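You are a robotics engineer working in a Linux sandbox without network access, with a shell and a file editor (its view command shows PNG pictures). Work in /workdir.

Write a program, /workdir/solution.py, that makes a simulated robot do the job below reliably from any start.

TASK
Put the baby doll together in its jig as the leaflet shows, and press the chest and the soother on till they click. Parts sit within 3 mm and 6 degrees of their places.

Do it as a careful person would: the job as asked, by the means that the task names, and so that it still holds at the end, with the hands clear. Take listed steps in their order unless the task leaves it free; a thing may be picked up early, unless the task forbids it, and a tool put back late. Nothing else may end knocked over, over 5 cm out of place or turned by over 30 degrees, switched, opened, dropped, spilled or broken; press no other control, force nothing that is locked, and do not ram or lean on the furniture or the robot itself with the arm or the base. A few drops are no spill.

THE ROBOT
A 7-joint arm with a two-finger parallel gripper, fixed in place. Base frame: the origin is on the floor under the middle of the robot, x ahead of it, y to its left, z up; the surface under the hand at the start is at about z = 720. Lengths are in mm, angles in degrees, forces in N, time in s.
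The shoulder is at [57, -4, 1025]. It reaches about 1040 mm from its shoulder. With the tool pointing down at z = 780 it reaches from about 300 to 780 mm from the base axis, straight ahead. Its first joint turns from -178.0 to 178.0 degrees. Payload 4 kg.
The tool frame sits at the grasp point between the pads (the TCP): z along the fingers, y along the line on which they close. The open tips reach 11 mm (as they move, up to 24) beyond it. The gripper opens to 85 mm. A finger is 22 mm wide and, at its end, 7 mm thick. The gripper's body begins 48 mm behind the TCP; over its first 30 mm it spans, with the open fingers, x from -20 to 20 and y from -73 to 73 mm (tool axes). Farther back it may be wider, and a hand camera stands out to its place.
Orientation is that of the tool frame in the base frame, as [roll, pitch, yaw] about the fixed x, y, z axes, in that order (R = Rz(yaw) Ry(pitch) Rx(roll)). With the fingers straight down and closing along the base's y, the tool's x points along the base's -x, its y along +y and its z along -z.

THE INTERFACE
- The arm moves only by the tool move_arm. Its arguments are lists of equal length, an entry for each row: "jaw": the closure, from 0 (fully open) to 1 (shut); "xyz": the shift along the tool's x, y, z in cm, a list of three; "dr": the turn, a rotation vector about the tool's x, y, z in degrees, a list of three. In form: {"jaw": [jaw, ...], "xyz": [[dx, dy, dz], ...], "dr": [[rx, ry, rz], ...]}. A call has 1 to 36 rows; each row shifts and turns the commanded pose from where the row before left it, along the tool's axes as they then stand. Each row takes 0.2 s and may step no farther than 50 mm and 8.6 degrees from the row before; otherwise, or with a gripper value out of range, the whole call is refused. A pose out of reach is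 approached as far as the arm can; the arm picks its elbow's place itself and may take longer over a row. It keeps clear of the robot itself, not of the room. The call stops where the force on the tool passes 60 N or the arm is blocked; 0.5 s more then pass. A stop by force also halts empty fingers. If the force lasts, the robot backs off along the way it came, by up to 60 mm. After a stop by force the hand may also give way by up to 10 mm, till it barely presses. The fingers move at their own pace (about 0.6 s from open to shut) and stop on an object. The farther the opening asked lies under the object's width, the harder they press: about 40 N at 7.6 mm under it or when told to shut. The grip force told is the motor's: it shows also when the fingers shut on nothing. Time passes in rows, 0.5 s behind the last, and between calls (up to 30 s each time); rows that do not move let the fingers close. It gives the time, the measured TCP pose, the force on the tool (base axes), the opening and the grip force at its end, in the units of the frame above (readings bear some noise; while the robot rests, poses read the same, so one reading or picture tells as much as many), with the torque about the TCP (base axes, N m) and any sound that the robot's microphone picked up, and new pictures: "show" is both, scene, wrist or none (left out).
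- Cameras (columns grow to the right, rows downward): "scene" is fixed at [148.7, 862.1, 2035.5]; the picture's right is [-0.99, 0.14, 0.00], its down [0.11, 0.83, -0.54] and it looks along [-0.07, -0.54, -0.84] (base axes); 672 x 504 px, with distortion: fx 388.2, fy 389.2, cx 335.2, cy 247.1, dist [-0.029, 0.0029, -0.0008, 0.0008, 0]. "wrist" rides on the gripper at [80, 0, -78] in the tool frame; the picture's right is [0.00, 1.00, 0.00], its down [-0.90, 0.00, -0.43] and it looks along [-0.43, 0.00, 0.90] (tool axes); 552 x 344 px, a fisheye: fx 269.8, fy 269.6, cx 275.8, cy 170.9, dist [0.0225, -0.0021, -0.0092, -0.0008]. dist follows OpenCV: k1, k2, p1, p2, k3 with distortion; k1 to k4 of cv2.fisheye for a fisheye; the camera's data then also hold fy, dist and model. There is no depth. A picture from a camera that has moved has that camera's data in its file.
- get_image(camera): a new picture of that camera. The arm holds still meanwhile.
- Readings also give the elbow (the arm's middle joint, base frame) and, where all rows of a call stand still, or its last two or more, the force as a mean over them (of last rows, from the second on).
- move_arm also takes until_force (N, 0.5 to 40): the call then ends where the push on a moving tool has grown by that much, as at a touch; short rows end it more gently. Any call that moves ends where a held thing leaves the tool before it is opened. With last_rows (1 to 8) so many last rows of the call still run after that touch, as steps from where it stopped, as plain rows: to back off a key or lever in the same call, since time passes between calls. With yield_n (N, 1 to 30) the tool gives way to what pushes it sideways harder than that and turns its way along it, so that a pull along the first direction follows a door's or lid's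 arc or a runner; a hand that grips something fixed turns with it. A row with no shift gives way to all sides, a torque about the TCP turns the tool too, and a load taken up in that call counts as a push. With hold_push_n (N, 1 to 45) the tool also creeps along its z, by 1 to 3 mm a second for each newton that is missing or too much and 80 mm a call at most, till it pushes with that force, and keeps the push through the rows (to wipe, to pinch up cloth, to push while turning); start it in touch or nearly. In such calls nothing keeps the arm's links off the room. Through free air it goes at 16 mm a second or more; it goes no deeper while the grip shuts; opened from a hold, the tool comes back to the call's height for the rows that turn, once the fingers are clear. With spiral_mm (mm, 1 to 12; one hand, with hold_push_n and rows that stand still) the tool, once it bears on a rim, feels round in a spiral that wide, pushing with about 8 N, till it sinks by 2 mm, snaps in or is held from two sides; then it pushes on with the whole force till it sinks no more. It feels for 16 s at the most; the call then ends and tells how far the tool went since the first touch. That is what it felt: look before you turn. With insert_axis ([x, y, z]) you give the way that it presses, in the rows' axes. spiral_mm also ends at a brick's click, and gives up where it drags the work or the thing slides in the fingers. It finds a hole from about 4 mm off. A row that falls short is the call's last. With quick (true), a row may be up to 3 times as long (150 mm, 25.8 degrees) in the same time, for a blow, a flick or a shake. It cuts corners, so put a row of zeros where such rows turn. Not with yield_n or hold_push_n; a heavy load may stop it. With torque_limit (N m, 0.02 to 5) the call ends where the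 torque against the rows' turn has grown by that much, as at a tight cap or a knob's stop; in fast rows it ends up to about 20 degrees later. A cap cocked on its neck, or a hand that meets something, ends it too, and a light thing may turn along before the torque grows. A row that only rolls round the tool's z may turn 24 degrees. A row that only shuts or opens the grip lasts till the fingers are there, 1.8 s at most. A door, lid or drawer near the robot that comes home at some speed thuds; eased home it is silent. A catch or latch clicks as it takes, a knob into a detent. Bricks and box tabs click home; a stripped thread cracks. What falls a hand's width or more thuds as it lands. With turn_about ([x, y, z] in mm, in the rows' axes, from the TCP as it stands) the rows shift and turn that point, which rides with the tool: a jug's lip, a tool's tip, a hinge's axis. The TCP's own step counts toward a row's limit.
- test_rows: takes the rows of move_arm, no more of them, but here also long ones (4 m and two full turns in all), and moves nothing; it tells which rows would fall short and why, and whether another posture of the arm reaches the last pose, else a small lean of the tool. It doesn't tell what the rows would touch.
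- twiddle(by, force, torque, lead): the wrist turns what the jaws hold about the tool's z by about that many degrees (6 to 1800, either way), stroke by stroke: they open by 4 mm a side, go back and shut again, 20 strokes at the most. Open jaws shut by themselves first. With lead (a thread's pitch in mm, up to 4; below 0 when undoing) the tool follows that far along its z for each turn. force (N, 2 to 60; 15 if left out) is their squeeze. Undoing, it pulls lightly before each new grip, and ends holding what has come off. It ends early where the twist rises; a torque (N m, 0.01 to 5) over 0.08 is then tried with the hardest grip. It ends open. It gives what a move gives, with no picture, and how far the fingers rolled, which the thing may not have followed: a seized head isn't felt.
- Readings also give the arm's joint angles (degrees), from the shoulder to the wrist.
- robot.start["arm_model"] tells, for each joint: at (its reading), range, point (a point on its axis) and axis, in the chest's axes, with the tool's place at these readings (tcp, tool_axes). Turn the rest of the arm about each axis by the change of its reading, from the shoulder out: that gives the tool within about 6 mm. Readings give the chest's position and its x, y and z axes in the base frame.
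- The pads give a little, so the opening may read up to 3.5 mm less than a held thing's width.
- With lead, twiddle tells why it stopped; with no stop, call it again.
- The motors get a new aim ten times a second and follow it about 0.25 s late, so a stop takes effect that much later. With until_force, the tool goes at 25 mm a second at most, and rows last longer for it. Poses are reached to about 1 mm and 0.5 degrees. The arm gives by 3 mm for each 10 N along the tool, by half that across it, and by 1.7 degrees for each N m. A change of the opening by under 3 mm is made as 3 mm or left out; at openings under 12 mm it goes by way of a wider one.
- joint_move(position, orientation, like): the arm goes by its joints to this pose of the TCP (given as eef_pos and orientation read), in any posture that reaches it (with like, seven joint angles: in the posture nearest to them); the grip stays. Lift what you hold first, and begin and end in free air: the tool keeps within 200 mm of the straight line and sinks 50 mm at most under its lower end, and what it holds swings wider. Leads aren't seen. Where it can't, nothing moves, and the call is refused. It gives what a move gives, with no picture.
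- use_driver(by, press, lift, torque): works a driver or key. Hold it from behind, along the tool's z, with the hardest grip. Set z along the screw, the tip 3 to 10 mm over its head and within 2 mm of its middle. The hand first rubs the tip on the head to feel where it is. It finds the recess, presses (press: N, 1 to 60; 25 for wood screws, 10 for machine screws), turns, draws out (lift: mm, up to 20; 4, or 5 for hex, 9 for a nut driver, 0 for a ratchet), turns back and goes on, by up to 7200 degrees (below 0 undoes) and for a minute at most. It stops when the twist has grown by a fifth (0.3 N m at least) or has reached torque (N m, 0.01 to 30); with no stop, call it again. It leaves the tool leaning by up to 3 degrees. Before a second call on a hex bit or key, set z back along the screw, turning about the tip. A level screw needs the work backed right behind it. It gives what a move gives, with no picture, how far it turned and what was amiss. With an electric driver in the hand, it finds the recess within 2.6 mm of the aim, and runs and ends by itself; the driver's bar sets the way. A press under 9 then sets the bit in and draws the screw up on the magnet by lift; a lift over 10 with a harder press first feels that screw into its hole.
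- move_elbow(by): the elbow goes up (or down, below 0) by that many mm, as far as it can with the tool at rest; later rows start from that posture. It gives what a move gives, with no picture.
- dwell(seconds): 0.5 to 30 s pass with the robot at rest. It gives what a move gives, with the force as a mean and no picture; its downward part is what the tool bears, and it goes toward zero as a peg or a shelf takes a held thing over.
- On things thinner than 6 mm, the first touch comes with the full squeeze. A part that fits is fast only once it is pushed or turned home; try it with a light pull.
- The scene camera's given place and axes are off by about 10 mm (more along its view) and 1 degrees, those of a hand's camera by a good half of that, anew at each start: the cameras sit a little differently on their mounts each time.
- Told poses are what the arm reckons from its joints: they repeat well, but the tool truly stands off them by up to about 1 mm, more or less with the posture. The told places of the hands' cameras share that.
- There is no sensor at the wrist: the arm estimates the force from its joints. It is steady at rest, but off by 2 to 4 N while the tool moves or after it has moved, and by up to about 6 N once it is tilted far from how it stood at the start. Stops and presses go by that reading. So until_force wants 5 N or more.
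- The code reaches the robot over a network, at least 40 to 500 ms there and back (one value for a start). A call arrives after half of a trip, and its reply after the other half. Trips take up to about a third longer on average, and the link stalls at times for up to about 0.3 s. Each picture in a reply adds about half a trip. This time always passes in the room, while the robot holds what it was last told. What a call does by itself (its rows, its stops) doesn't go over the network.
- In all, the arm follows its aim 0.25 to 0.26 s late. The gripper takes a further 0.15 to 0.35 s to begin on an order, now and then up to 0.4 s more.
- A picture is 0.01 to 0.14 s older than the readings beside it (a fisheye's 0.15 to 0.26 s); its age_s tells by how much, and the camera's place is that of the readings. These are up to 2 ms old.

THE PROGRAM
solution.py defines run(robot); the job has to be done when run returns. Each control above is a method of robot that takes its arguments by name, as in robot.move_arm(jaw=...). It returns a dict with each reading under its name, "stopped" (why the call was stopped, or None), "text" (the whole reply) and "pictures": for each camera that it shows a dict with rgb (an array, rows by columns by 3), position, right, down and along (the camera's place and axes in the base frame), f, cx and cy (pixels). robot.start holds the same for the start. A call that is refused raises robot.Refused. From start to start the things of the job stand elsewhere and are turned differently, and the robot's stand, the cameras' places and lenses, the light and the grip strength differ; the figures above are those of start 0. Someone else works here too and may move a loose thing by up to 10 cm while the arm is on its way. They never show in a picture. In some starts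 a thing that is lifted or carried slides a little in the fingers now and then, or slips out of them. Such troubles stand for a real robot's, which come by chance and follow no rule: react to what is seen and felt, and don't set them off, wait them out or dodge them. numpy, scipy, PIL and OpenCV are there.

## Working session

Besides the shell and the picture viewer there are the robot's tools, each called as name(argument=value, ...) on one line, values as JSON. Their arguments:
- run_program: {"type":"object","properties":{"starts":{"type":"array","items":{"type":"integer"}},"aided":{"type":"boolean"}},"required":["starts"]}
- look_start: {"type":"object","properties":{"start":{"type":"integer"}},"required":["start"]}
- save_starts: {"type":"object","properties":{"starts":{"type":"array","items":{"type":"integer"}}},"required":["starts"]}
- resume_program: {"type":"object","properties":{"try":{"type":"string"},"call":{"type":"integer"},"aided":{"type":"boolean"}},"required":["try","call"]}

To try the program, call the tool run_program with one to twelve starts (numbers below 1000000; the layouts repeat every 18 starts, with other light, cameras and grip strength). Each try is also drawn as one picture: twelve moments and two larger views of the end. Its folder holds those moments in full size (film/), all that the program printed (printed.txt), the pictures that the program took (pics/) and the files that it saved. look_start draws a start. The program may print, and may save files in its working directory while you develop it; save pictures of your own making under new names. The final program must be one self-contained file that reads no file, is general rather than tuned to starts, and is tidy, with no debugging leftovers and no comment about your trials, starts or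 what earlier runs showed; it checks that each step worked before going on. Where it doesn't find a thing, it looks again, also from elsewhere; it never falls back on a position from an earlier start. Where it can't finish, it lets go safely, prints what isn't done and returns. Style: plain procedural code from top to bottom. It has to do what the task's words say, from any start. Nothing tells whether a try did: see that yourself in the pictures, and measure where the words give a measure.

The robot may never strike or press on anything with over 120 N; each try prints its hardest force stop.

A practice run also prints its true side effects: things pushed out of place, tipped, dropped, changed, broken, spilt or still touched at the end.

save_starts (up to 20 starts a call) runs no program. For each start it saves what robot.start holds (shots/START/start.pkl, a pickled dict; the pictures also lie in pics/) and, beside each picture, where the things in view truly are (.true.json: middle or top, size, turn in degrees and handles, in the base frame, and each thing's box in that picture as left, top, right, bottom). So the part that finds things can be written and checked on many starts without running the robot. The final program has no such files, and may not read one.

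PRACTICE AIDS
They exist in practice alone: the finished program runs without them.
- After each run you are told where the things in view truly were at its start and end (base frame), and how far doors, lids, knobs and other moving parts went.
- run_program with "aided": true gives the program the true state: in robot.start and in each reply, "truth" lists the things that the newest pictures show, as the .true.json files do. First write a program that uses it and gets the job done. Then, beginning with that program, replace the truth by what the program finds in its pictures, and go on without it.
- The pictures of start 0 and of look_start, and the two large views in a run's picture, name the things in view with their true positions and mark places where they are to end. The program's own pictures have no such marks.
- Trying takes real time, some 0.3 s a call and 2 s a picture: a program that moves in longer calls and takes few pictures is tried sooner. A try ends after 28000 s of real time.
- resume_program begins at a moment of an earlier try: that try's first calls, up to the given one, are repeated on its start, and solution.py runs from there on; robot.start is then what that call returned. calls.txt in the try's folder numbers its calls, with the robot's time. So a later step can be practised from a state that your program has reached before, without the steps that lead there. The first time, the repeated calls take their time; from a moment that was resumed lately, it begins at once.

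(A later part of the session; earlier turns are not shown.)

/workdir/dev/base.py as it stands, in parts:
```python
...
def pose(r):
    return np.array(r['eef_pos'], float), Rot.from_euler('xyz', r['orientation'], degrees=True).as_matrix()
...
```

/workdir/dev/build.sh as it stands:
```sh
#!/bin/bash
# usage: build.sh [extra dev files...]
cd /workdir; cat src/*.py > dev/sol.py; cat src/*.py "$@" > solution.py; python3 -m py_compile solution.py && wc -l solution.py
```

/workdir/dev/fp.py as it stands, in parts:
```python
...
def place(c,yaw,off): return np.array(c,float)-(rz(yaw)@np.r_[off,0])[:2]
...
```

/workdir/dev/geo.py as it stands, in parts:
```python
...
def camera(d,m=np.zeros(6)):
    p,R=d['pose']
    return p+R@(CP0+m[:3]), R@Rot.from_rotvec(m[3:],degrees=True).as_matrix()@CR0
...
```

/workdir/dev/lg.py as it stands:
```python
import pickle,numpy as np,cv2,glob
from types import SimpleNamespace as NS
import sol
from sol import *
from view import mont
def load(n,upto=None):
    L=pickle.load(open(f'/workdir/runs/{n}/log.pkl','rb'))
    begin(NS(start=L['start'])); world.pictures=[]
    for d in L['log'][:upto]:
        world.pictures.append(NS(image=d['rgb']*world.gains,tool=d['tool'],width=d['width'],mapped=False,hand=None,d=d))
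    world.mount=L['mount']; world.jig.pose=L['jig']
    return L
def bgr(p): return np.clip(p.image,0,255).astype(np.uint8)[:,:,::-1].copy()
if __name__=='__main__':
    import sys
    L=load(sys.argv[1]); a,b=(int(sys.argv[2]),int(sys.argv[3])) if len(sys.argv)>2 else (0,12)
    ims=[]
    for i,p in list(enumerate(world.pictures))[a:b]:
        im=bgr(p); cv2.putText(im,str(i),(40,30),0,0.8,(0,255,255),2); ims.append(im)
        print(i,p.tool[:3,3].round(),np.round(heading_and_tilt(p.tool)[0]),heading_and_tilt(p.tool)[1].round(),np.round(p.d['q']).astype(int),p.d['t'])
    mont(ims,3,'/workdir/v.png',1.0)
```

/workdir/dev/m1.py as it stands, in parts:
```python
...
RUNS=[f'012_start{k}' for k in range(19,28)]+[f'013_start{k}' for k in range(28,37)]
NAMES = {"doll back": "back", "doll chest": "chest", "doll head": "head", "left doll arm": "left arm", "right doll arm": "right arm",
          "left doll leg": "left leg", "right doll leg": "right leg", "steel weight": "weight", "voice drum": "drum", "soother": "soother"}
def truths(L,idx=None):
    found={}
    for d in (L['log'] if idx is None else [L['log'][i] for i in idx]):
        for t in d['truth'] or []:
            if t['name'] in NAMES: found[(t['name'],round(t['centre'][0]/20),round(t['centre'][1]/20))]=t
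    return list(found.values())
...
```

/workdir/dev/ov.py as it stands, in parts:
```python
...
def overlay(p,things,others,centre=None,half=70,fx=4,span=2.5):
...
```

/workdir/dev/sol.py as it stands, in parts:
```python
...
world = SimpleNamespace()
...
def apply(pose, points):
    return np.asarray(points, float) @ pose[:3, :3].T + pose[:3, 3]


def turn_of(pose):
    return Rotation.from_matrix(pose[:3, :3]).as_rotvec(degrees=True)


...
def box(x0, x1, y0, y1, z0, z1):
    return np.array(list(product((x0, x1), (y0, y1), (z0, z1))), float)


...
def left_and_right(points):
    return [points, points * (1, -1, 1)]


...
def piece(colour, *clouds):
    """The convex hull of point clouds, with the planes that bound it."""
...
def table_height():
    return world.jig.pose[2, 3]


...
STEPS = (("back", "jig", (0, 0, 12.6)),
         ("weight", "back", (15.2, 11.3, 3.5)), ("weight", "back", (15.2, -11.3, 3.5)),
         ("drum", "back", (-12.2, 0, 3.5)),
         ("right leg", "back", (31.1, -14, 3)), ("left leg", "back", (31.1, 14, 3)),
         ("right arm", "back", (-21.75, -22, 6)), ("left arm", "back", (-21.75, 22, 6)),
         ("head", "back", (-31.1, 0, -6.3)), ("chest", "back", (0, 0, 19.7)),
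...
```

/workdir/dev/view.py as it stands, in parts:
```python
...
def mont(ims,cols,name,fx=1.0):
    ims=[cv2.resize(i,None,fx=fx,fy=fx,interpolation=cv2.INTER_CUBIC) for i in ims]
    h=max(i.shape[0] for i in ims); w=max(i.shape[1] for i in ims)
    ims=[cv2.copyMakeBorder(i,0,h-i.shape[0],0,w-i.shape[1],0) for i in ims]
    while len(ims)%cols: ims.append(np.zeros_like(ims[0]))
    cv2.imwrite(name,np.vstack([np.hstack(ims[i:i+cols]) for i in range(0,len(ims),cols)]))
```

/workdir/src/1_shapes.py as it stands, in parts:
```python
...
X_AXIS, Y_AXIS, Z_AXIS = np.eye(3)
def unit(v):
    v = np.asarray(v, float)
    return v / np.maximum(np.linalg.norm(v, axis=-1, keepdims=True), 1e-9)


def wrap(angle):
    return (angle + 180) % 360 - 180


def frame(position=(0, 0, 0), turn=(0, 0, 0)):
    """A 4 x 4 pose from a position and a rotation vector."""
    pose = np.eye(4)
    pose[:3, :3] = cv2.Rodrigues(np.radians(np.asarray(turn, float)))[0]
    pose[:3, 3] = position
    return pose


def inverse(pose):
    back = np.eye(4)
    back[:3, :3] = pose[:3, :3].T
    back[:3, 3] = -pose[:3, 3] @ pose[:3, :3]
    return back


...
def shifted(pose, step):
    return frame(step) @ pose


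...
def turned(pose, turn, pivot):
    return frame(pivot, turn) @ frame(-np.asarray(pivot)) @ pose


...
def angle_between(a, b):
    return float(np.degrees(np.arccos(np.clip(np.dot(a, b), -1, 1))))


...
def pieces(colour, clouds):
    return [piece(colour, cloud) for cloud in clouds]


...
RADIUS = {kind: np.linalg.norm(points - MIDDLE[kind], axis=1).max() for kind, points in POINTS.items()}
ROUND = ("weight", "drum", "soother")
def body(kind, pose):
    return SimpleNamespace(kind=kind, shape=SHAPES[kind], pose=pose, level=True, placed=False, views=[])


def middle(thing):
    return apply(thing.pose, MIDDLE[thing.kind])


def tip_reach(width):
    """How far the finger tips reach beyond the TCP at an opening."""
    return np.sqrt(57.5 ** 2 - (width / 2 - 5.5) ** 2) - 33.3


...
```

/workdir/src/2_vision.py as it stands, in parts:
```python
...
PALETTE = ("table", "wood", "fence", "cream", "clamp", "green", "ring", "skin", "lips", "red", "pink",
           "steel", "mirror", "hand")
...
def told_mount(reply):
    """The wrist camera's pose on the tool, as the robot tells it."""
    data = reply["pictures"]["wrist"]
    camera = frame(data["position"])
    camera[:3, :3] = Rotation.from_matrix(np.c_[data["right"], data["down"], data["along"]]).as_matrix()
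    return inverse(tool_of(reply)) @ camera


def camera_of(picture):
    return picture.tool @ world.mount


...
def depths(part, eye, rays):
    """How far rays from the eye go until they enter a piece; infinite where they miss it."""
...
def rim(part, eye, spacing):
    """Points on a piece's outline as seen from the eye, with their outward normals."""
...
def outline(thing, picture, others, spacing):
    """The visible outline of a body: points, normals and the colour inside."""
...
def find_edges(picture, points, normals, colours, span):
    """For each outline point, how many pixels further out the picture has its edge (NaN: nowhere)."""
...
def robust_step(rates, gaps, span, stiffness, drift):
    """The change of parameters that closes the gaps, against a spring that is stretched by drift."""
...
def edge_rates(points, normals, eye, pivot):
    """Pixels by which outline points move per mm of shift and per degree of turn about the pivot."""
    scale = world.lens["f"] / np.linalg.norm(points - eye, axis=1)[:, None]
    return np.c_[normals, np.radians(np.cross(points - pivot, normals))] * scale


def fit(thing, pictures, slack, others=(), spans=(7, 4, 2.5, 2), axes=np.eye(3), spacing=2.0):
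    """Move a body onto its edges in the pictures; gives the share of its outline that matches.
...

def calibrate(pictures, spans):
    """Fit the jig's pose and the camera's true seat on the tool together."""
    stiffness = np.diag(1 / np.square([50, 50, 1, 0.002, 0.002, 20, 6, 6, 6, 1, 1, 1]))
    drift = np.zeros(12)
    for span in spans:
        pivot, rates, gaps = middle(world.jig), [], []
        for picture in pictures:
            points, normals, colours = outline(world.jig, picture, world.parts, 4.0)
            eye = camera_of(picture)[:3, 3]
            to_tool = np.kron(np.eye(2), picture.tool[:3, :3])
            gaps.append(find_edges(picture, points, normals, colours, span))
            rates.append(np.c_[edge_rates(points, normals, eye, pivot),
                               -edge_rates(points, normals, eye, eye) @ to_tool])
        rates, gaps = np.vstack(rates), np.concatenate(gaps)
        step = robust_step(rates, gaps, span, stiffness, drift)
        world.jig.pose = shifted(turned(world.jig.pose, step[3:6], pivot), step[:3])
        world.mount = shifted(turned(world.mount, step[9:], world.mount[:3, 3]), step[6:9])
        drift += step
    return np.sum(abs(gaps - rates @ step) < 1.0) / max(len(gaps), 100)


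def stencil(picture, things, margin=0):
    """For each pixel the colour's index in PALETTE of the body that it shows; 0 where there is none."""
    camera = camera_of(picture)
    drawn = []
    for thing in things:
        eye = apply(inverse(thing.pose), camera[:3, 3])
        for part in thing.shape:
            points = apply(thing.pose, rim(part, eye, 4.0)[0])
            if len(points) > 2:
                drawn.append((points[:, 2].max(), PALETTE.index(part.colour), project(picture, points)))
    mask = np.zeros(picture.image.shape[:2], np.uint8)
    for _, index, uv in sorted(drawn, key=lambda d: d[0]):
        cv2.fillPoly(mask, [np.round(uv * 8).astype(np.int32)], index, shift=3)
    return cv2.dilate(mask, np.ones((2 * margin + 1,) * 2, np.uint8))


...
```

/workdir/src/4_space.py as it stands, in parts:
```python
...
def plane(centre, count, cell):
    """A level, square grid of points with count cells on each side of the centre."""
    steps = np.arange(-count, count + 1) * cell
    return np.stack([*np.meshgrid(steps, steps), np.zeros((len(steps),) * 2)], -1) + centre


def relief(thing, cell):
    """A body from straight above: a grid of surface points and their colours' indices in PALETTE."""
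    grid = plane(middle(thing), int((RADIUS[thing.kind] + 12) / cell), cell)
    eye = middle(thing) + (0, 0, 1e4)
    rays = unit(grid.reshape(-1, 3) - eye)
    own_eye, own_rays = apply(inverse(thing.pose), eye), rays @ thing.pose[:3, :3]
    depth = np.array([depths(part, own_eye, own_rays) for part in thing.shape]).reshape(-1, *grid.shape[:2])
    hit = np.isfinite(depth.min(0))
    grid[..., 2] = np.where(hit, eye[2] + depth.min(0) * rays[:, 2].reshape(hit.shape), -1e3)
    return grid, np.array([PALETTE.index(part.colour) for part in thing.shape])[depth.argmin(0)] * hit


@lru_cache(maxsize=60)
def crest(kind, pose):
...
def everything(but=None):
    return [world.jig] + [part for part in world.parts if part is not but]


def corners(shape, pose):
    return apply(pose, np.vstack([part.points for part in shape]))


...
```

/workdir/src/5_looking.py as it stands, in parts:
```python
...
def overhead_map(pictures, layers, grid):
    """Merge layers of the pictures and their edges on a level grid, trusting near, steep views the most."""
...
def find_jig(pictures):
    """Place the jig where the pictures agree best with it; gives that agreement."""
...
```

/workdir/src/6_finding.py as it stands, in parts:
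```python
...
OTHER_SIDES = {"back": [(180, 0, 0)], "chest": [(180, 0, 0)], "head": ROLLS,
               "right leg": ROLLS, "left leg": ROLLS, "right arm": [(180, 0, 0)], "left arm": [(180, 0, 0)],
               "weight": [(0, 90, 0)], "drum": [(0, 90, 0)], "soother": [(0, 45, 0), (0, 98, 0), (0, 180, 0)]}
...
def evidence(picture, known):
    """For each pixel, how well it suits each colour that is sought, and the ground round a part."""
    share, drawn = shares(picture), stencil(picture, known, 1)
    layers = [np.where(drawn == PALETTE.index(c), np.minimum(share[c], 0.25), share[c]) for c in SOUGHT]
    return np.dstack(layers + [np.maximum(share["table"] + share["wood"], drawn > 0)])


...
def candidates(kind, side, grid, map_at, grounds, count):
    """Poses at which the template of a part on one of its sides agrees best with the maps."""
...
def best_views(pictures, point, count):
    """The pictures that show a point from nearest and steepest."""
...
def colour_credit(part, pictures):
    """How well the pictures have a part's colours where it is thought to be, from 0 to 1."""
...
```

View /workdir/v.png

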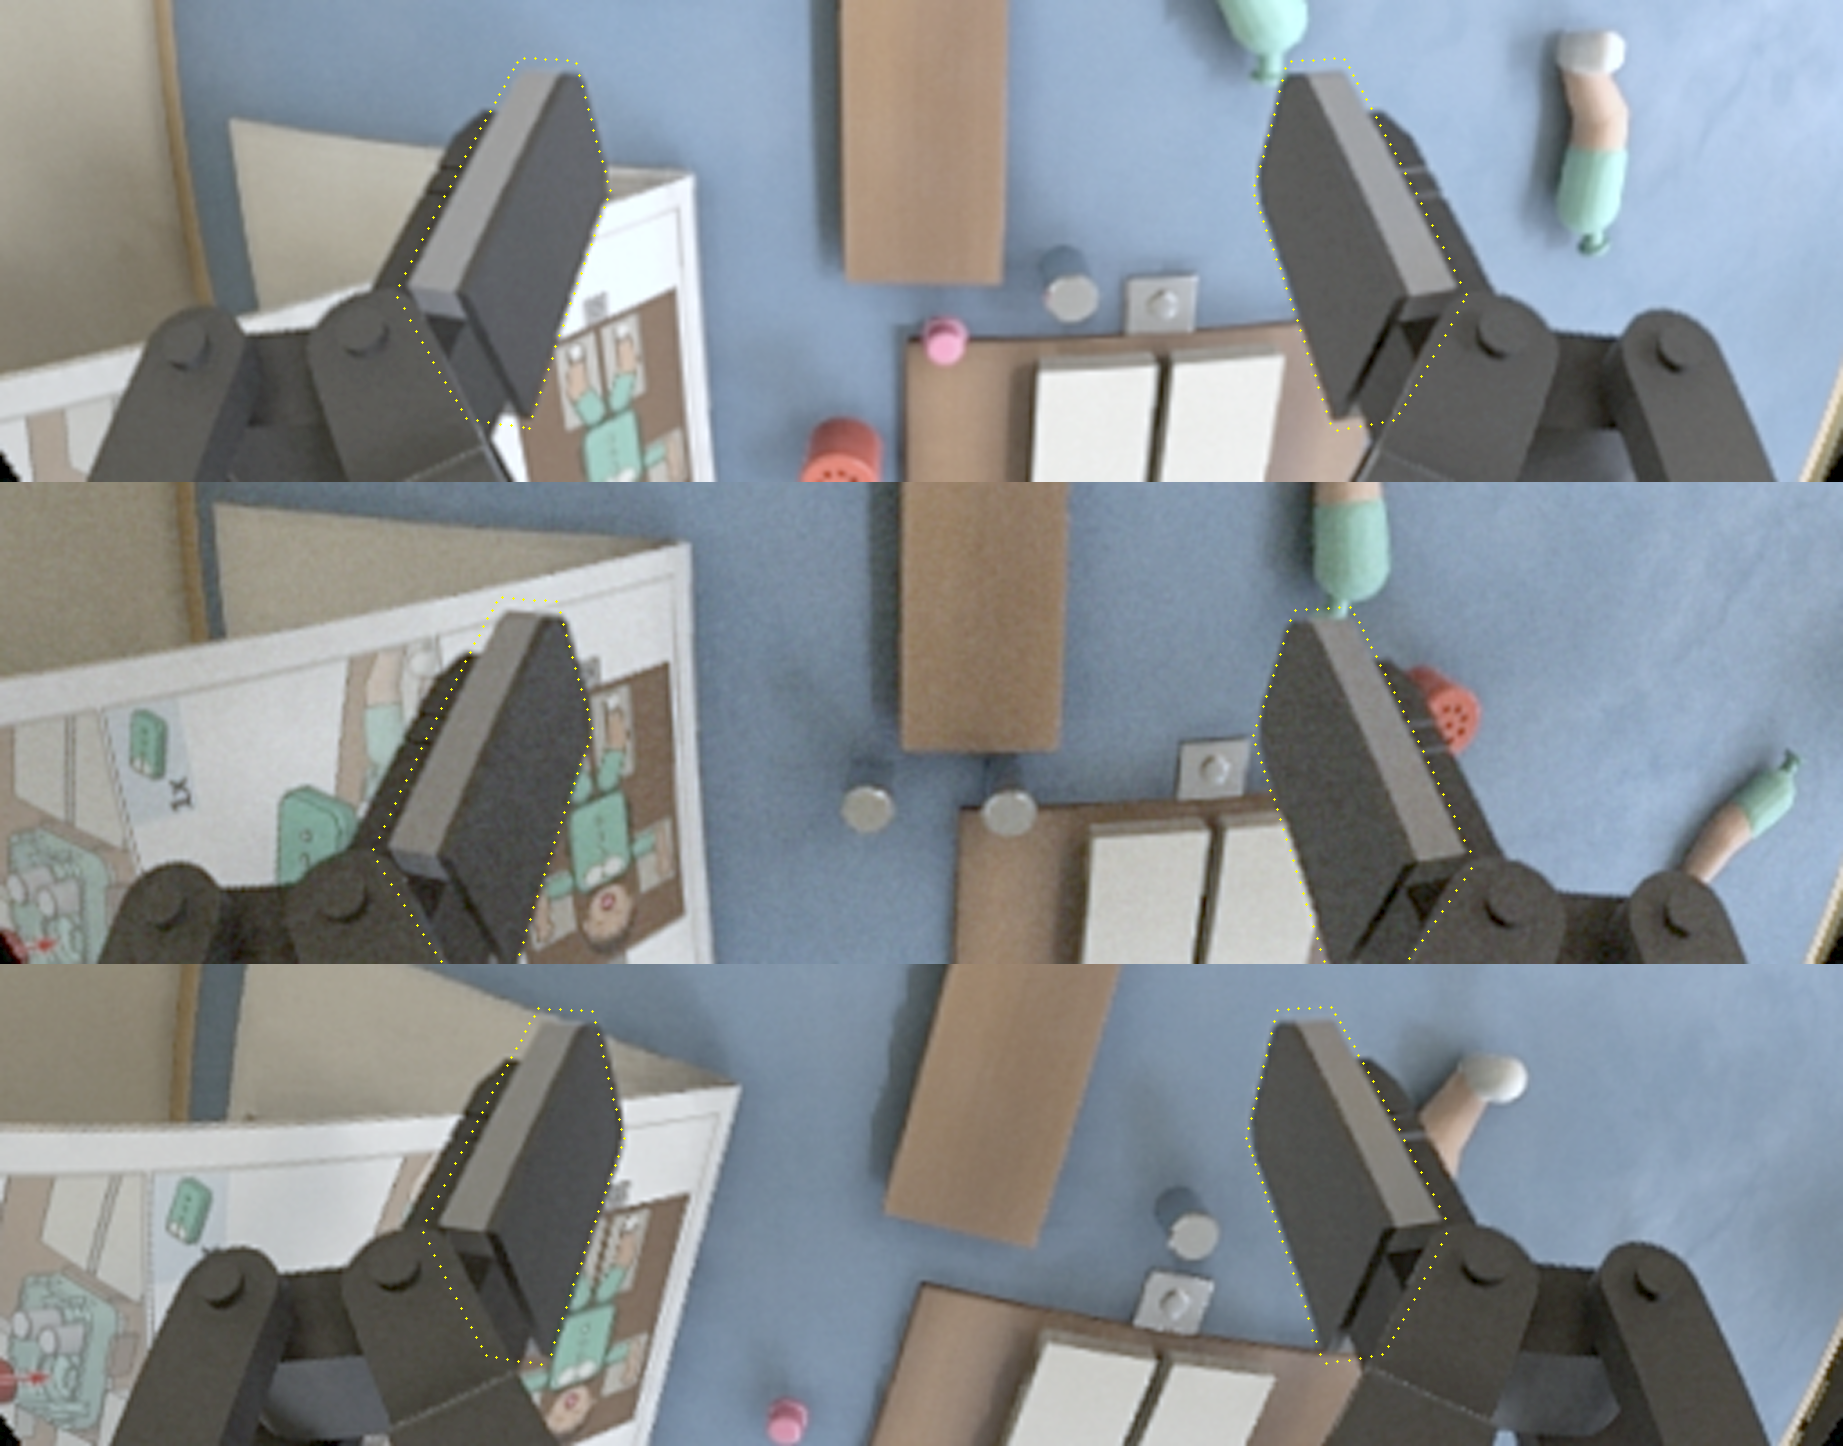

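```bash
cd /workdir/dev && cat > d4.py <<'EOF'
from m1 import *
import inspect
src=inspect.getsource(calibrate).replace("[50, 50, 1,","[50, 50, 0.001,"); exec(src)
def pad_edges(P):
    pts,nor=[],[]
    for cloud in left_and_right(box(P[0],P[1],42.6,49,-26,P[2])):
        p,n=rim(piece('steel',cloud),world.mount[:3,3],3.0)
        k=(p[:,2]>-14)&((abs(p[:,1])<43)|((p[:,2]>P[2]-0.1)&(abs(p[:,1])<48)))
        pts.append(p[k]); nor.append(n[k])
    return np.vstack(pts),np.vstack(nor)
P=np.array([-10.3,10.6,9.8]); out=[]
for n in RUNS:
    L=load(n); world.jig.pose[2,3]=720; world.mount=told_mount(L['start'])
    a=calibrate(world.pictures[2:7],(16,12,8,5,3,2,2)); m1=world.mount.copy(); y1=turn_of(world.jig.pose)[2]
    b=calibrate(world.pictures[1:],(5,3,2,2))
    p,nn=pad_edges(P)
    G=np.array([find_edges(q,apply(q.tool,p),nn@q.tool[:3,:3].T,np.full(len(p),'steel','U8'),5) for q in world.pictures[1:]])
    g=np.nanmedian(G,0); mm=g*np.linalg.norm(p-world.mount[:3,3],axis=1)/world.lens['f']
    cls=np.where(p[:,2]<P[2]-0.1,0,np.where(abs(p[:,1])<42.7,1,2))
    r=[np.nanmedian(mm[(cls==c)&(np.sign(p[:,1])==s)]) for c in range(3) for s in(1,-1)]
    out.append(r)
    print(n[-2:],round(a,2),round(b,2),round(y1,2),round(turn_of(world.jig.pose)[2],2),world.jig.pose[:2,3].round(1),(world.mount-m1)[:3,3].round(1),np.round(r,2),np.nanmedian(abs(G-g)).round(2))
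print(np.mean(out,0).round(2),np.std(out,0).round(2))
EOF
python3 d4.py 2>/dev/null
```

```text
19 0.84 0.85 -90.06 -90.04 [657.7 -57.3] [ 0.2  0.4 -0.1] [ 0.2   0.3   0.67  0.72 -0.59 -0.71] 0.04
20 0.86 0.87 -90.22 -90.09 [657.5 192.8] [ 0.1 -0.1 -0. ] [ 0.44  0.5   0.72  0.94 -0.93 -0.91] 0.06
21 0.85 0.85 -90.14 -90.15 [658.3  41.7] [-0.   0.  -0.1] [ 0.19  0.34  0.73  0.93 -0.52 -0.6 ] 0.06
22 0.87 0.87 -90.05 -90.07 [657.8  41.7] [ 0.   0.2 -0.1] [ 0.31  0.04  0.93  0.52 -0.41 -0.32] 0.06
23 0.88 0.88 -89.75 -90.07 [658.1  92.3] [ 0.1  0.2 -0. ] [ 0.24  0.31  0.86  1.02 -0.45 -0.26] 0.06
24 0.82 0.82 -90.07 -90.1 [657.9 192.2] [-0.2 -0.3 -0.2] [ 0.11  0.09  0.64  0.77 -0.52 -0.28] 0.1
25 0.84 0.83 -90.22 -90.16 [658.5  42.3] [-0.6 -0.2 -0.3] [ 0.73 -0.03  1.02  0.56 -0.98 -0.55] 0.05
26 0.82 0.81 -89.74 -90.03 [657.9 -56.4] [-0.1  0.9 -0.2] [ 0.25  0.17  0.72  0.74 -0.59 -0.4 ] 0.05
27 0.77 0.79 -89.82 -89.9 [656.6  93.2] [0.4 0.6 0.1] [ 0.71 -0.5   1.2   0.42 -0.51 -0.21] 0.09
28 0.82 0.82 -90.17 -90.06 [658.   42.4] [ 0.3 -0.5  0. ] [-0.41  0.53  0.65  1.57  0.19  0.24] 0.05
29 0.86 0.87 -90.02 -90.12 [658.1  92. ] [-0.2  0.3 -0.2] [ 0.39  0.46  0.76  0.85 -0.95 -0.72] 0.06
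30 0.84 0.84 -90.1 -90.12 [657.8 142.3] [ 0.  -0.1 -0.1] [ 0.11  0.63  0.49  0.95 -0.73 -0.7 ] 0.04
31 0.85 0.85 -89.95 -89.97 [658.1 -56.3] [-0.5  0.2 -0.3] [ 0.16  0.14  0.73  0.65 -0.57 -0.61] 0.08
32 0.85 0.86 -89.78 -90.02 [707.5 192.5] [-0.1  0.1 -0.1] [ 0.24  0.43  0.43  0.59 -1.06 -1.05] 0.05
33 0.8 0.8 -90.35 -90.1 [658.   42.6] [ 0.5 -0.2  0.1] [ 0.23  0.3   1.28  1.18 -0.08 -0.03] 0.06
34 0.88 0.87 -90.29 -90.14 [657.8 142.1] [-0.1  0.1 -0.2] [ 0.23  0.32  0.99  1.17 -0.05 -0.02] 0.05
35 0.84 0.84 -135.1 -134.98 [ 602.6 -328.1] [-0.5  0.1 -0.4] [ 0.2   0.49  0.71  1.02 -0.64 -0.49] 0.08
36 0.86 0.86 -89.83 -90.04 [657.5  43.3] [ 0.1  0.6 -0. ] [-0.14  0.42  0.47  1.03 -0.42 -0.45] 0.06
[ 0.23  0.27  0.78  0.87 -0.54 -0.45] [0.25 0.26 0.23 0.27 0.32 0.32]
```

```bash
cd /workdir && python3 - <<'EOF'
s=open('src/2_vision.py').read()
a=s.index('def calibrate'); b=s.index('def stencil')
s=s[:a]+'''def finger_edges(picture):
    """Outline points on the inner sides and the ends of the fully open finger pads."""
    rims = [rim(pad, world.mount[:3, 3], 2.0) for pad in OPEN_PADS]
    points, normals = (np.vstack(arrays) for arrays in zip(*rims))
    keep = (points[:, 2] > -14) & (abs(points[:, 1]) < np.where(points[:, 2] > 11.5, 48, 43)) & (picture.width > 84)
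    return apply(picture.tool, points[keep]), normals[keep] @ picture.tool[:3, :3].T, np.full(keep.sum(), "steel")


def calibrate(pictures, spans):
    """Fit the jig's pose and the camera's true seat on the tool to the edges of jig and fingers."""
    stiffness = np.diag(1 / np.square([50, 50, 20, 0.002, 0.002, 20, 6, 6, 6, 1, 1, 1]))
    drift = np.zeros(12)
    for span in spans:
        pivot, rates, gaps = middle(world.jig), [], []
        for picture in pictures:
            eye, to_tool = camera_of(picture)[:3, 3], np.kron(np.eye(2), picture.tool[:3, :3])
            for on_jig, (points, normals, colours) in enumerate((finger_edges(picture),
                                                                 outline(world.jig, picture, world.parts, 4.0))):
                gaps.append(find_edges(picture, points, normals, colours, span if on_jig else 2 * span))
                rates.append(np.c_[on_jig * edge_rates(points, normals, eye, pivot),
                                   -edge_rates(points, normals, eye, eye) @ to_tool])
        rates, gaps = np.vstack(rates), np.concatenate(gaps)
        step = robust_step(rates, gaps, span, stiffness, drift)
        world.jig.pose = shifted(turned(world.jig.pose, step[3:6], pivot), step[:3])
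        world.mount = shifted(turned(world.mount, step[9:], world.mount[:3, 3]), step[6:9])
        drift += step
    return np.sum(abs(gaps - rates @ step) < 1.0) / max(len(gaps), 100)


'''+s[b:]
open('src/2_vision.py','w').write(s)
s=open('src/1_shapes.py').read()
s+='''

# The fully open finger pads as they look from the camera.
OPEN_PADS = pieces("hand", left_and_right(box(-10.9, 8.5, 42.6, 49, -26, 11.7)))
'''
open('src/1_shapes.py','w').write(s)
EOF
dev/build.sh; cd dev; cat > d2.py <<'EOF'
from m1 import *
for n in RUNS[int(sys.argv[1])::2]:
    L=load(n); world.mount=told=told_mount(L['start']); world.jig.pose=frame((0,0,720))
    f=find_jig(world.pictures[:2]); fit(world.jig, world.pictures[1:2], (20, 20, 0.1, 0.01, 0.01, 5), spans=(12, 8, 4))
    r=calibrate(world.pictures[2:7],(20,16,12,8,5,3,2,2)); j1=world.jig.pose.copy(); m0=world.mount.copy()
    r2=calibrate(world.pictures[1:],(4,3,2))
    p=world.pictures[3]; pts,nn,c=finger_edges(p); g=find_edges(p,pts,nn,c,4)
    print(n[-2:],round(f,2),round(r,2),j1[:3,3].round(1),turn_of(j1)[2].round(2),'|',round(r2,2),world.jig.pose[:3,3].round(1),turn_of(world.jig.pose)[2].round(2),(m0-told)[:3,3].round(1),(world.mount-m0)[:3,3].round(1),turn_of(world.mount@inverse(m0)).round(2),len(g),np.nanmedian(abs(g)).round(2))
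EOF
python3 d2.py 0 > /tmp/a.txt & python3 d2.py 1 > /tmp/b.txt; wait; sort /tmp/a.txt /tmp/b.txt
```

```text
1396 solution.py
19 0.77 0.86 [657.7 -57.3 720. ] -90.04 | 0.87 [657.7 -57.3 719.9] -90.05 [ 4.  -1.9 -5.8] [-0.   0.1  0. ] [0.02 0.   0.02] 85 0.11
20 0.7 0.87 [657.4 192.9 720.3] -90.09 | 0.88 [657.5 192.8 720.2] -90.06 [-5.   1.2  1.3] [ 0.  -0.1  0. ] [-0.   -0.   -0.03] 95 0.12
21 0.76 0.86 [658.3  41.7 720. ] -90.19 | 0.87 [658.3  41.7 720. ] -90.15 [ 4.  -0.8  2. ] [-0.  -0.1 -0. ] [ 0.    0.02 -0.04] 90 0.14
22 0.8 0.88 [657.8  41.7 720.1] -89.99 | 0.88 [657.8  41.7 720. ] -90.06 [ 2.2 -9.1 -8.2] [-0.   0.1 -0. ] [0.01 0.01 0.07] 85 0.15
23 0.71 0.88 [658.1  92.3 720.1] -89.95 | 0.88 [658.1  92.3 720.1] -90.05 [ 6.1 -2.   9. ] [0.  0.2 0. ] [0.  0.  0.1] 91 0.12
24 0.72 0.84 [657.9 192.2 719.9] -90.03 | 0.83 [657.9 192.2 719.9] -90.09 [  7.7  -0.2 -11.9] [-0.   0.1  0. ] [-0.01 -0.    0.06] 82 0.1
25 0.76 0.85 [658.5  42.3 719.9] -89.99 | 0.85 [658.5  42.4 719.7] -90.12 [-5.9  2.1  4.1] [-0.1  0.2 -0.1] [-0.01  0.04  0.13] 96 0.11
26 0.76 0.83 [657.9 -56.5 720.1] -89.81 | 0.85 [657.9 -56.4 719.9] -90.0 [ 3.1 -2.9 -3.3] [-0.   0.4  0. ] [0.05 0.02 0.21] 87 0.11
27 0.66 0.79 [656.5  93.4 719.4] -89.71 | 0.79 [656.4  93.3 719.5] -89.92 [-5.6  3.8 13.2] [ 0.1  0.4 -0. ] [ 0.02 -0.07  0.21] 102 0.36
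28 0.76 0.84 [658.1  42.5 720.8] -90.05 | 0.85 [658.   42.3 720.8] -90.01 [0.5 0.8 0.6] [ 0.  -0.1  0. ] [ 0.01 -0.03 -0.05] 91 0.09
29 0.74 0.86 [658.1  92.  720. ] -90.01 | 0.87 [658.1  92.  719.9] -90.1 [-7.2 -2.9  4.8] [-0.   0.2 -0. ] [0.02 0.02 0.09] 97 0.16
30 0.74 0.86 [657.8 142.3 720. ] -90.19 | 0.87 [657.8 142.3 719.9] -90.12 [ 5.3 -1.9 -3.4] [ 0.  -0.1 -0. ] [ 0.01  0.   -0.07] 86 0.14
31 0.77 0.86 [658.2 -56.4 719.6] -89.95 | 0.86 [658.1 -56.4 719.5] -89.96 [ 5.5 -3.3  2.8] [-0.1  0.1 -0.1] [0.01 0.03 0.02] 89 0.14
32 0.71 0.85 [707.5 192.5 719.4] -89.89 | 0.84 [707.5 192.5 719.4] -90.04 [-0.7  4.8 -2.6] [-0.   0.3  0. ] [0.03 0.   0.16] 89 0.11
33 0.73 0.83 [658.   42.7 721.1] -90.13 | 0.83 [657.9  42.7 721. ] -90.1 [-6.1 -4.7  3.2] [ 0.  -0.1  0. ] [-0.01 -0.01 -0.04] 95 0.09
34 0.74 0.88 [657.8 142.1 720.8] -90.12 | 0.89 [657.8 142.1 720.7] -90.13 [ 5.3  1.7 -6.9] [-0.1  0.  -0.1] [0.01 0.03 0.02] 86 0.1
35 0.65 0.85 [ 602.5 -328.2  720.4] -134.93 | 0.86 [ 602.6 -328.1  720.2] -134.96 [-4.8 -1.2 -5. ] [-0.1  0.1 -0. ] [0.02 0.06 0.03] 90 0.13
36 0.77 0.87 [657.6  43.3 719.8] -89.98 | 0.88 [657.5  43.2 719.8] -90.03 [5.1 0.5 4.9] [0.  0.2 0. ] [ 0.05 -0.01  0.08] 90 0.15
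```

```bash
cd /workdir && python3 - <<'EOF'
s=open('src/4_space.py').read()
a=s.index('def relief'); b=s.index('@lru_cache(maxsize=60)')
s=s[:a]+'''def from_above(thing, points):
    """The height of a body's upper side over these points, and its colour's index in PALETTE there."""
    eye = middle(thing) + (0, 0, 1e4)
    rays = unit(points.reshape(-1, 3) - eye)
    own_eye, own_rays = apply(inverse(thing.pose), eye), rays @ thing.pose[:3, :3]
    depth = np.array([depths(part, own_eye, own_rays) for part in thing.shape])
    colours = np.array([PALETTE.index(part.colour) for part in thing.shape])[depth.argmin(0)]
    heights = np.maximum(eye[2] + depth.min(0) * rays[:, 2], -1e3)
    return heights.reshape(points.shape[:-1]), (colours * (heights > -1e3)).reshape(points.shape[:-1])


def relief(thing, cell):
    """A body from straight above: a grid of surface points and their colours."""
    grid = plane(middle(thing), int((RADIUS[thing.kind] + 12) / cell), cell)
    grid[..., 2], colours = from_above(thing, grid)
    return grid, colours


def ground_at(points, things):
    return np.maximum(np.max([from_above(thing, points)[0] for thing in things], axis=0), table_height())


'''+s[b:]
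open('src/4_space.py','w').write(s)
s=open('src/1_shapes.py').read()
s=s.replace('''def tip_reach''','''def tilt_of(pose):
    return angle_between(pose[:3, 2], Z_AXIS)


def tip_reach''')
s=s.replace("level=True, placed=False","level=False, placed=False")
open('src/1_shapes.py','w').write(s)
EOF
cat >> src/6_finding.py <<'EOF'


def slack_for(part, shift, height, tilt, yaw):
    return shift, shift, height, tilt, tilt, 0.01 if part.kind in ROUND else yaw


def judge(part, pictures):
    """Fit a candidate to the pictures and tell how well they bear it out, from 0 to 1."""
    views = best_views(pictures, middle(part), 4)
    if not views:
        return 0.0
    edges = fit(part, views, slack_for(part, 6, 4, 0.3, 10), everything(), (10, 6, 3), part.pose[:3, :3], 3.0)
    if part.kind != "weight" or tilt_of(part.pose) > 30:
        edges = fit(part, views, slack_for(part, 4, 4, 8, 8), everything(), (5, 3, 2), part.pose[:3, :3], 3.0)
    return edges * colour_credit(part, views)


def afloat_or_buried(part):
    centre, bottom = middle(part), corners(part.shape, part.pose)[:, 2].min()
    ground = ground_at(plane(centre, 2, RADIUS[part.kind] / 2), everything())
    return ground[2, 2] > centre[2] or not table_height() - 5 < bottom < ground.max() + 18


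def search(kinds, pictures, centre, reach, any_side):
    """Seek parts of these kinds round a place. Those that are found join world.parts, and are given."""
    missing, known = list(kinds), len(world.parts)
    for is_round, cell, grounds in ((False, 3.0, (0, 18, 36)), (True, 1.5, (0, 6, 12, 18, 24, 36, 48))):
        wanted = {kind for kind in kinds if (kind in ROUND) == is_round}
        grid = plane((*centre[:2], table_height()), int(reach / cell), cell)
        layers = [evidence(picture, everything()) for picture in pictures if wanted]
        map_at = lru_cache(maxsize=None)(lambda height: overhead_map(pictures, layers, grid + (0, 0, height)))
        grounds = [ground for ground in grounds if ground < 13 or any_side and reach < 250]
        options = []
        for kind in sorted(wanted):
            for side in [(0, 0, 0)] + OTHER_SIDES[kind] * any_side:
                for score, pose in candidates(kind, side, grid, map_at, grounds, 3 + 4 * (kind == "weight")):
                    part = body(kind, pose)
                    if score > 0.45 and not afloat_or_buried(part):
                        credit = score ** 0.5 * judge(part, pictures) * (1 - 0.12 * (tilt_of(part.pose) > 25))
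                        options.append((credit, part))
        for credit, part in sorted(options, key=lambda option: -option[0]):
            taken = [np.linalg.norm(middle(other) - middle(part)) for other in world.parts]
            if credit > 0.3 and part.kind in missing and min(taken + [99]) > 12 and not afloat_or_buried(part):
                part.credit = credit
                missing.remove(part.kind)
                world.parts.append(part)
        world.dbg = getattr(world, "dbg", []) + options
    return world.parts[known:]
EOF
dev/build.sh; cd dev; cat > d5.py <<'EOF'
from m1 import *
import time
KINDS=[s[0] for s in STEPS]
def terr(b,T):
    c=[t for t in T if NAMES[t['name']]==b.kind]
    if not c: return 999,0,0
    t=min(c,key=lambda t:np.linalg.norm(middle(b)-t['centre']))
    return np.linalg.norm(middle(b)-t['centre']),0 if b.kind in ROUND else abs(wrap(np.degrees(np.arctan2(b.pose[1,0],b.pose[0,0]))-t['yaw'])),abs(tilt_of(b.pose)-t['tilt'])
def recal(L):
    world.mount=told_mount(L['start']); world.jig.pose[2,3]=720
    calibrate(world.pictures[2:7],(20,16,12,8,5,3,2,2)); calibrate(world.pictures[1:13],(4,3,2))
if __name__=='__main__':
  for n in RUNS[int(sys.argv[1])::2]:
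    L=load(n); recal(L); T=truths(L); t0=time.time(); pics=world.pictures[1:]; world.dbg=[]
    found=search(KINDS,pics,middle(world.jig),480,False)
    miss=list(KINDS); [miss.remove(p.kind) for p in found]
    if miss: found+=search(miss,pics,middle(world.jig),480,True)
    out=[]
    for k in dict.fromkeys(KINDS):
        f=[p for p in found if p.kind==k]; e=np.max([terr(p,T) for p in f]+[(0,0,0)],0)
        bad=[c for c,p in world.dbg if p.kind==k and (terr(p,T)[0]>8 or terr(p,T)[1]>20)]
        out.append(f"{k[0]+k.split()[-1][0]} {min([p.credit for p in f]+[1 if len(f)==KINDS.count(k) else 0])*100:02.0f}/{max(bad+[0])*100:02.0f}"+(f" !{e.round().astype(int).tolist()}" if e[0]>2.5 or e[1]>4 or e[2]>7 else ""))
    print(n[-2:],' '.join(out),miss,round(time.time()-t0),flush=True)
EOF
python3 d5.py 0 > /tmp/a.txt & python3 d5.py 1 > /tmp/b.txt; wait; sort /tmp/a.txt /tmp/b.txt
```

```text
1458 solution.py
19 bb 70/45 ww 57/24 dd 83/00 rl 43/12 ![3, 0, 0] ll 51/13 ra 72/19 la 71/18 hh 58/08 cc 50/06 ss 67/00 [] 11
20 bb 39/40 ![0, 179, 2] ww 57/28 dd 65/00 rl 66/17 ll 68/21 ra 61/19 la 74/17 hh 62/17 cc 69/10 ss 81/00 [] 11
21 bb 69/46 ww 62/00 dd 76/00 rl 59/16 ![3, 0, 0] ll 63/21 ra 73/20 la 69/17 hh 60/09 cc 44/05 ss 74/00 [] 11
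22 bb 70/44 ww 59/38 dd 66/00 ![2, 0, 9] rl 64/17 ll 62/18 ra 67/20 la 60/20 hh 67/09 cc 64/08 ss 60/00 [] 11
23 bb 64/44 ww 59/00 dd 68/00 rl 50/16 ll 61/18 ra 65/19 la 71/19 hh 57/07 cc 52/06 ss 69/00 [] 11
24 bb 71/47 ww 60/00 dd 50/00 rl 66/18 ll 70/21 ![3, 1, 1] ra 74/19 la 64/26 hh 63/15 cc 70/09 ss 72/00 [] 11
25 bb 59/39 ww 59/00 dd 75/00 ![4, 0, 1] rl 62/18 ll 64/18 ![3, 0, 2] ra 69/16 la 72/17 hh 68/00 cc 68/14 ss 61/00 [] 11
26 bb 60/45 ww 49/00 dd 84/00 rl 65/16 ![3, 0, 0] ll 64/21 ra 72/32 la 75/17 hh 60/10 cc 73/09 ss 72/00 [] 11
27 bb 57/39 ww 55/00 dd 69/00 rl 65/21 ll 69/20 ![3, 0, 1] ra 69/17 la 71/15 hh 68/00 cc 67/08 ss 67/00 [] 11
28 bb 74/55 ww 42/00 dd 84/00 rl 59/15 ll 58/12 ra 63/20 la 71/20 hh 65/11 cc 60/11 ss 73/00 [] 11
29 bb 55/39 ww 58/16 dd 39/00 ![1, 0, 86] rl 66/18 ll 63/21 ra 67/18 la 77/17 hh 64/12 cc 69/08 ss 69/36 [] 11
30 bb 67/49 ww 57/27 dd 71/00 rl 68/22 ll 66/21 ra 71/18 la 62/17 hh 59/19 cc 60/10 ss 73/00 [] 11
31 bb 64/42 ww 49/30 dd 72/00 rl 59/18 ![3, 0, 1] ll 62/16 ![3, 0, 1] ra 62/21 la 66/15 hh 63/06 cc 69/08 ss 74/00 [] 11
32 bb 57/36 ww 45/30 dd 72/00 rl 69/16 ll 69/20 ![3, 0, 1] ra 67/18 la 69/18 hh 66/10 ![3, 0, 1] cc 75/11 ss 81/00 ['weight'] 19
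33 bb 74/48 ww 51/40 dd 54/00 rl 75/18 ll 63/14 ra 62/22 la 61/21 hh 59/00 cc 52/07 ss 61/00 [] 11
34 bb 57/43 ww 48/41 ![2, 0, 10] dd 73/00 rl 69/17 ll 70/19 ra 63/20 la 74/19 hh 66/13 cc 72/10 ss 61/00 [] 11
35 bb 76/47 ww 57/57 ![233, 0, 3] dd 56/00 rl 64/18 ll 65/18 ![3, 0, 1] ra 71/20 la 69/12 hh 68/00 cc 63/09 ss 62/55 [] 11
36 bb 74/49 ww 45/23 dd 73/00 rl 55/17 ll 62/15 ra 67/20 la 68/16 hh 65/00 cc 58/08 ss 77/00 [] 11
```

```bash
cd /workdir/dev && cat > d6.py <<'EOF'
from d5 import *
from ov import overlay
ims=[]
for a in sys.argv[1:]:
    L=load(RUNS[int(a)-19]); recal(L); T=truths(L); pics=world.pictures[1:]; world.dbg=[]
    found=search(KINDS,pics,middle(world.jig),480,False)
    for c,p in world.dbg:
        bad=terr(p,T)[0]>8
        if (c>0.33 and bad) or (a=='20' and p.kind=='back' and not bad and terr(p,T)[1]<30) or (a=='35' and p.kind=='weight' and not bad and c>0.3):
            v=best_views(pics,middle(p),4)
            im=np.hstack([overlay(q,[p],[world.jig],middle(p),40 if p.kind in ROUND else 60,3 if p.kind in ROUND else 2) for q in v[-2:]])
            cv2.putText(im,f"{a} {p.kind} {c:.2f} {apply(inverse(world.jig.pose),p.pose[:3,3]).round()} {bad} n{len(v)}",(2,12),0,0.45,(0,255,255),1); ims.append(im)
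mont(ims[:16],4,'/workdir/v.png')
EOF
python3 d6.py 20 22 33 34 35 29
```

```text
(no output)
```

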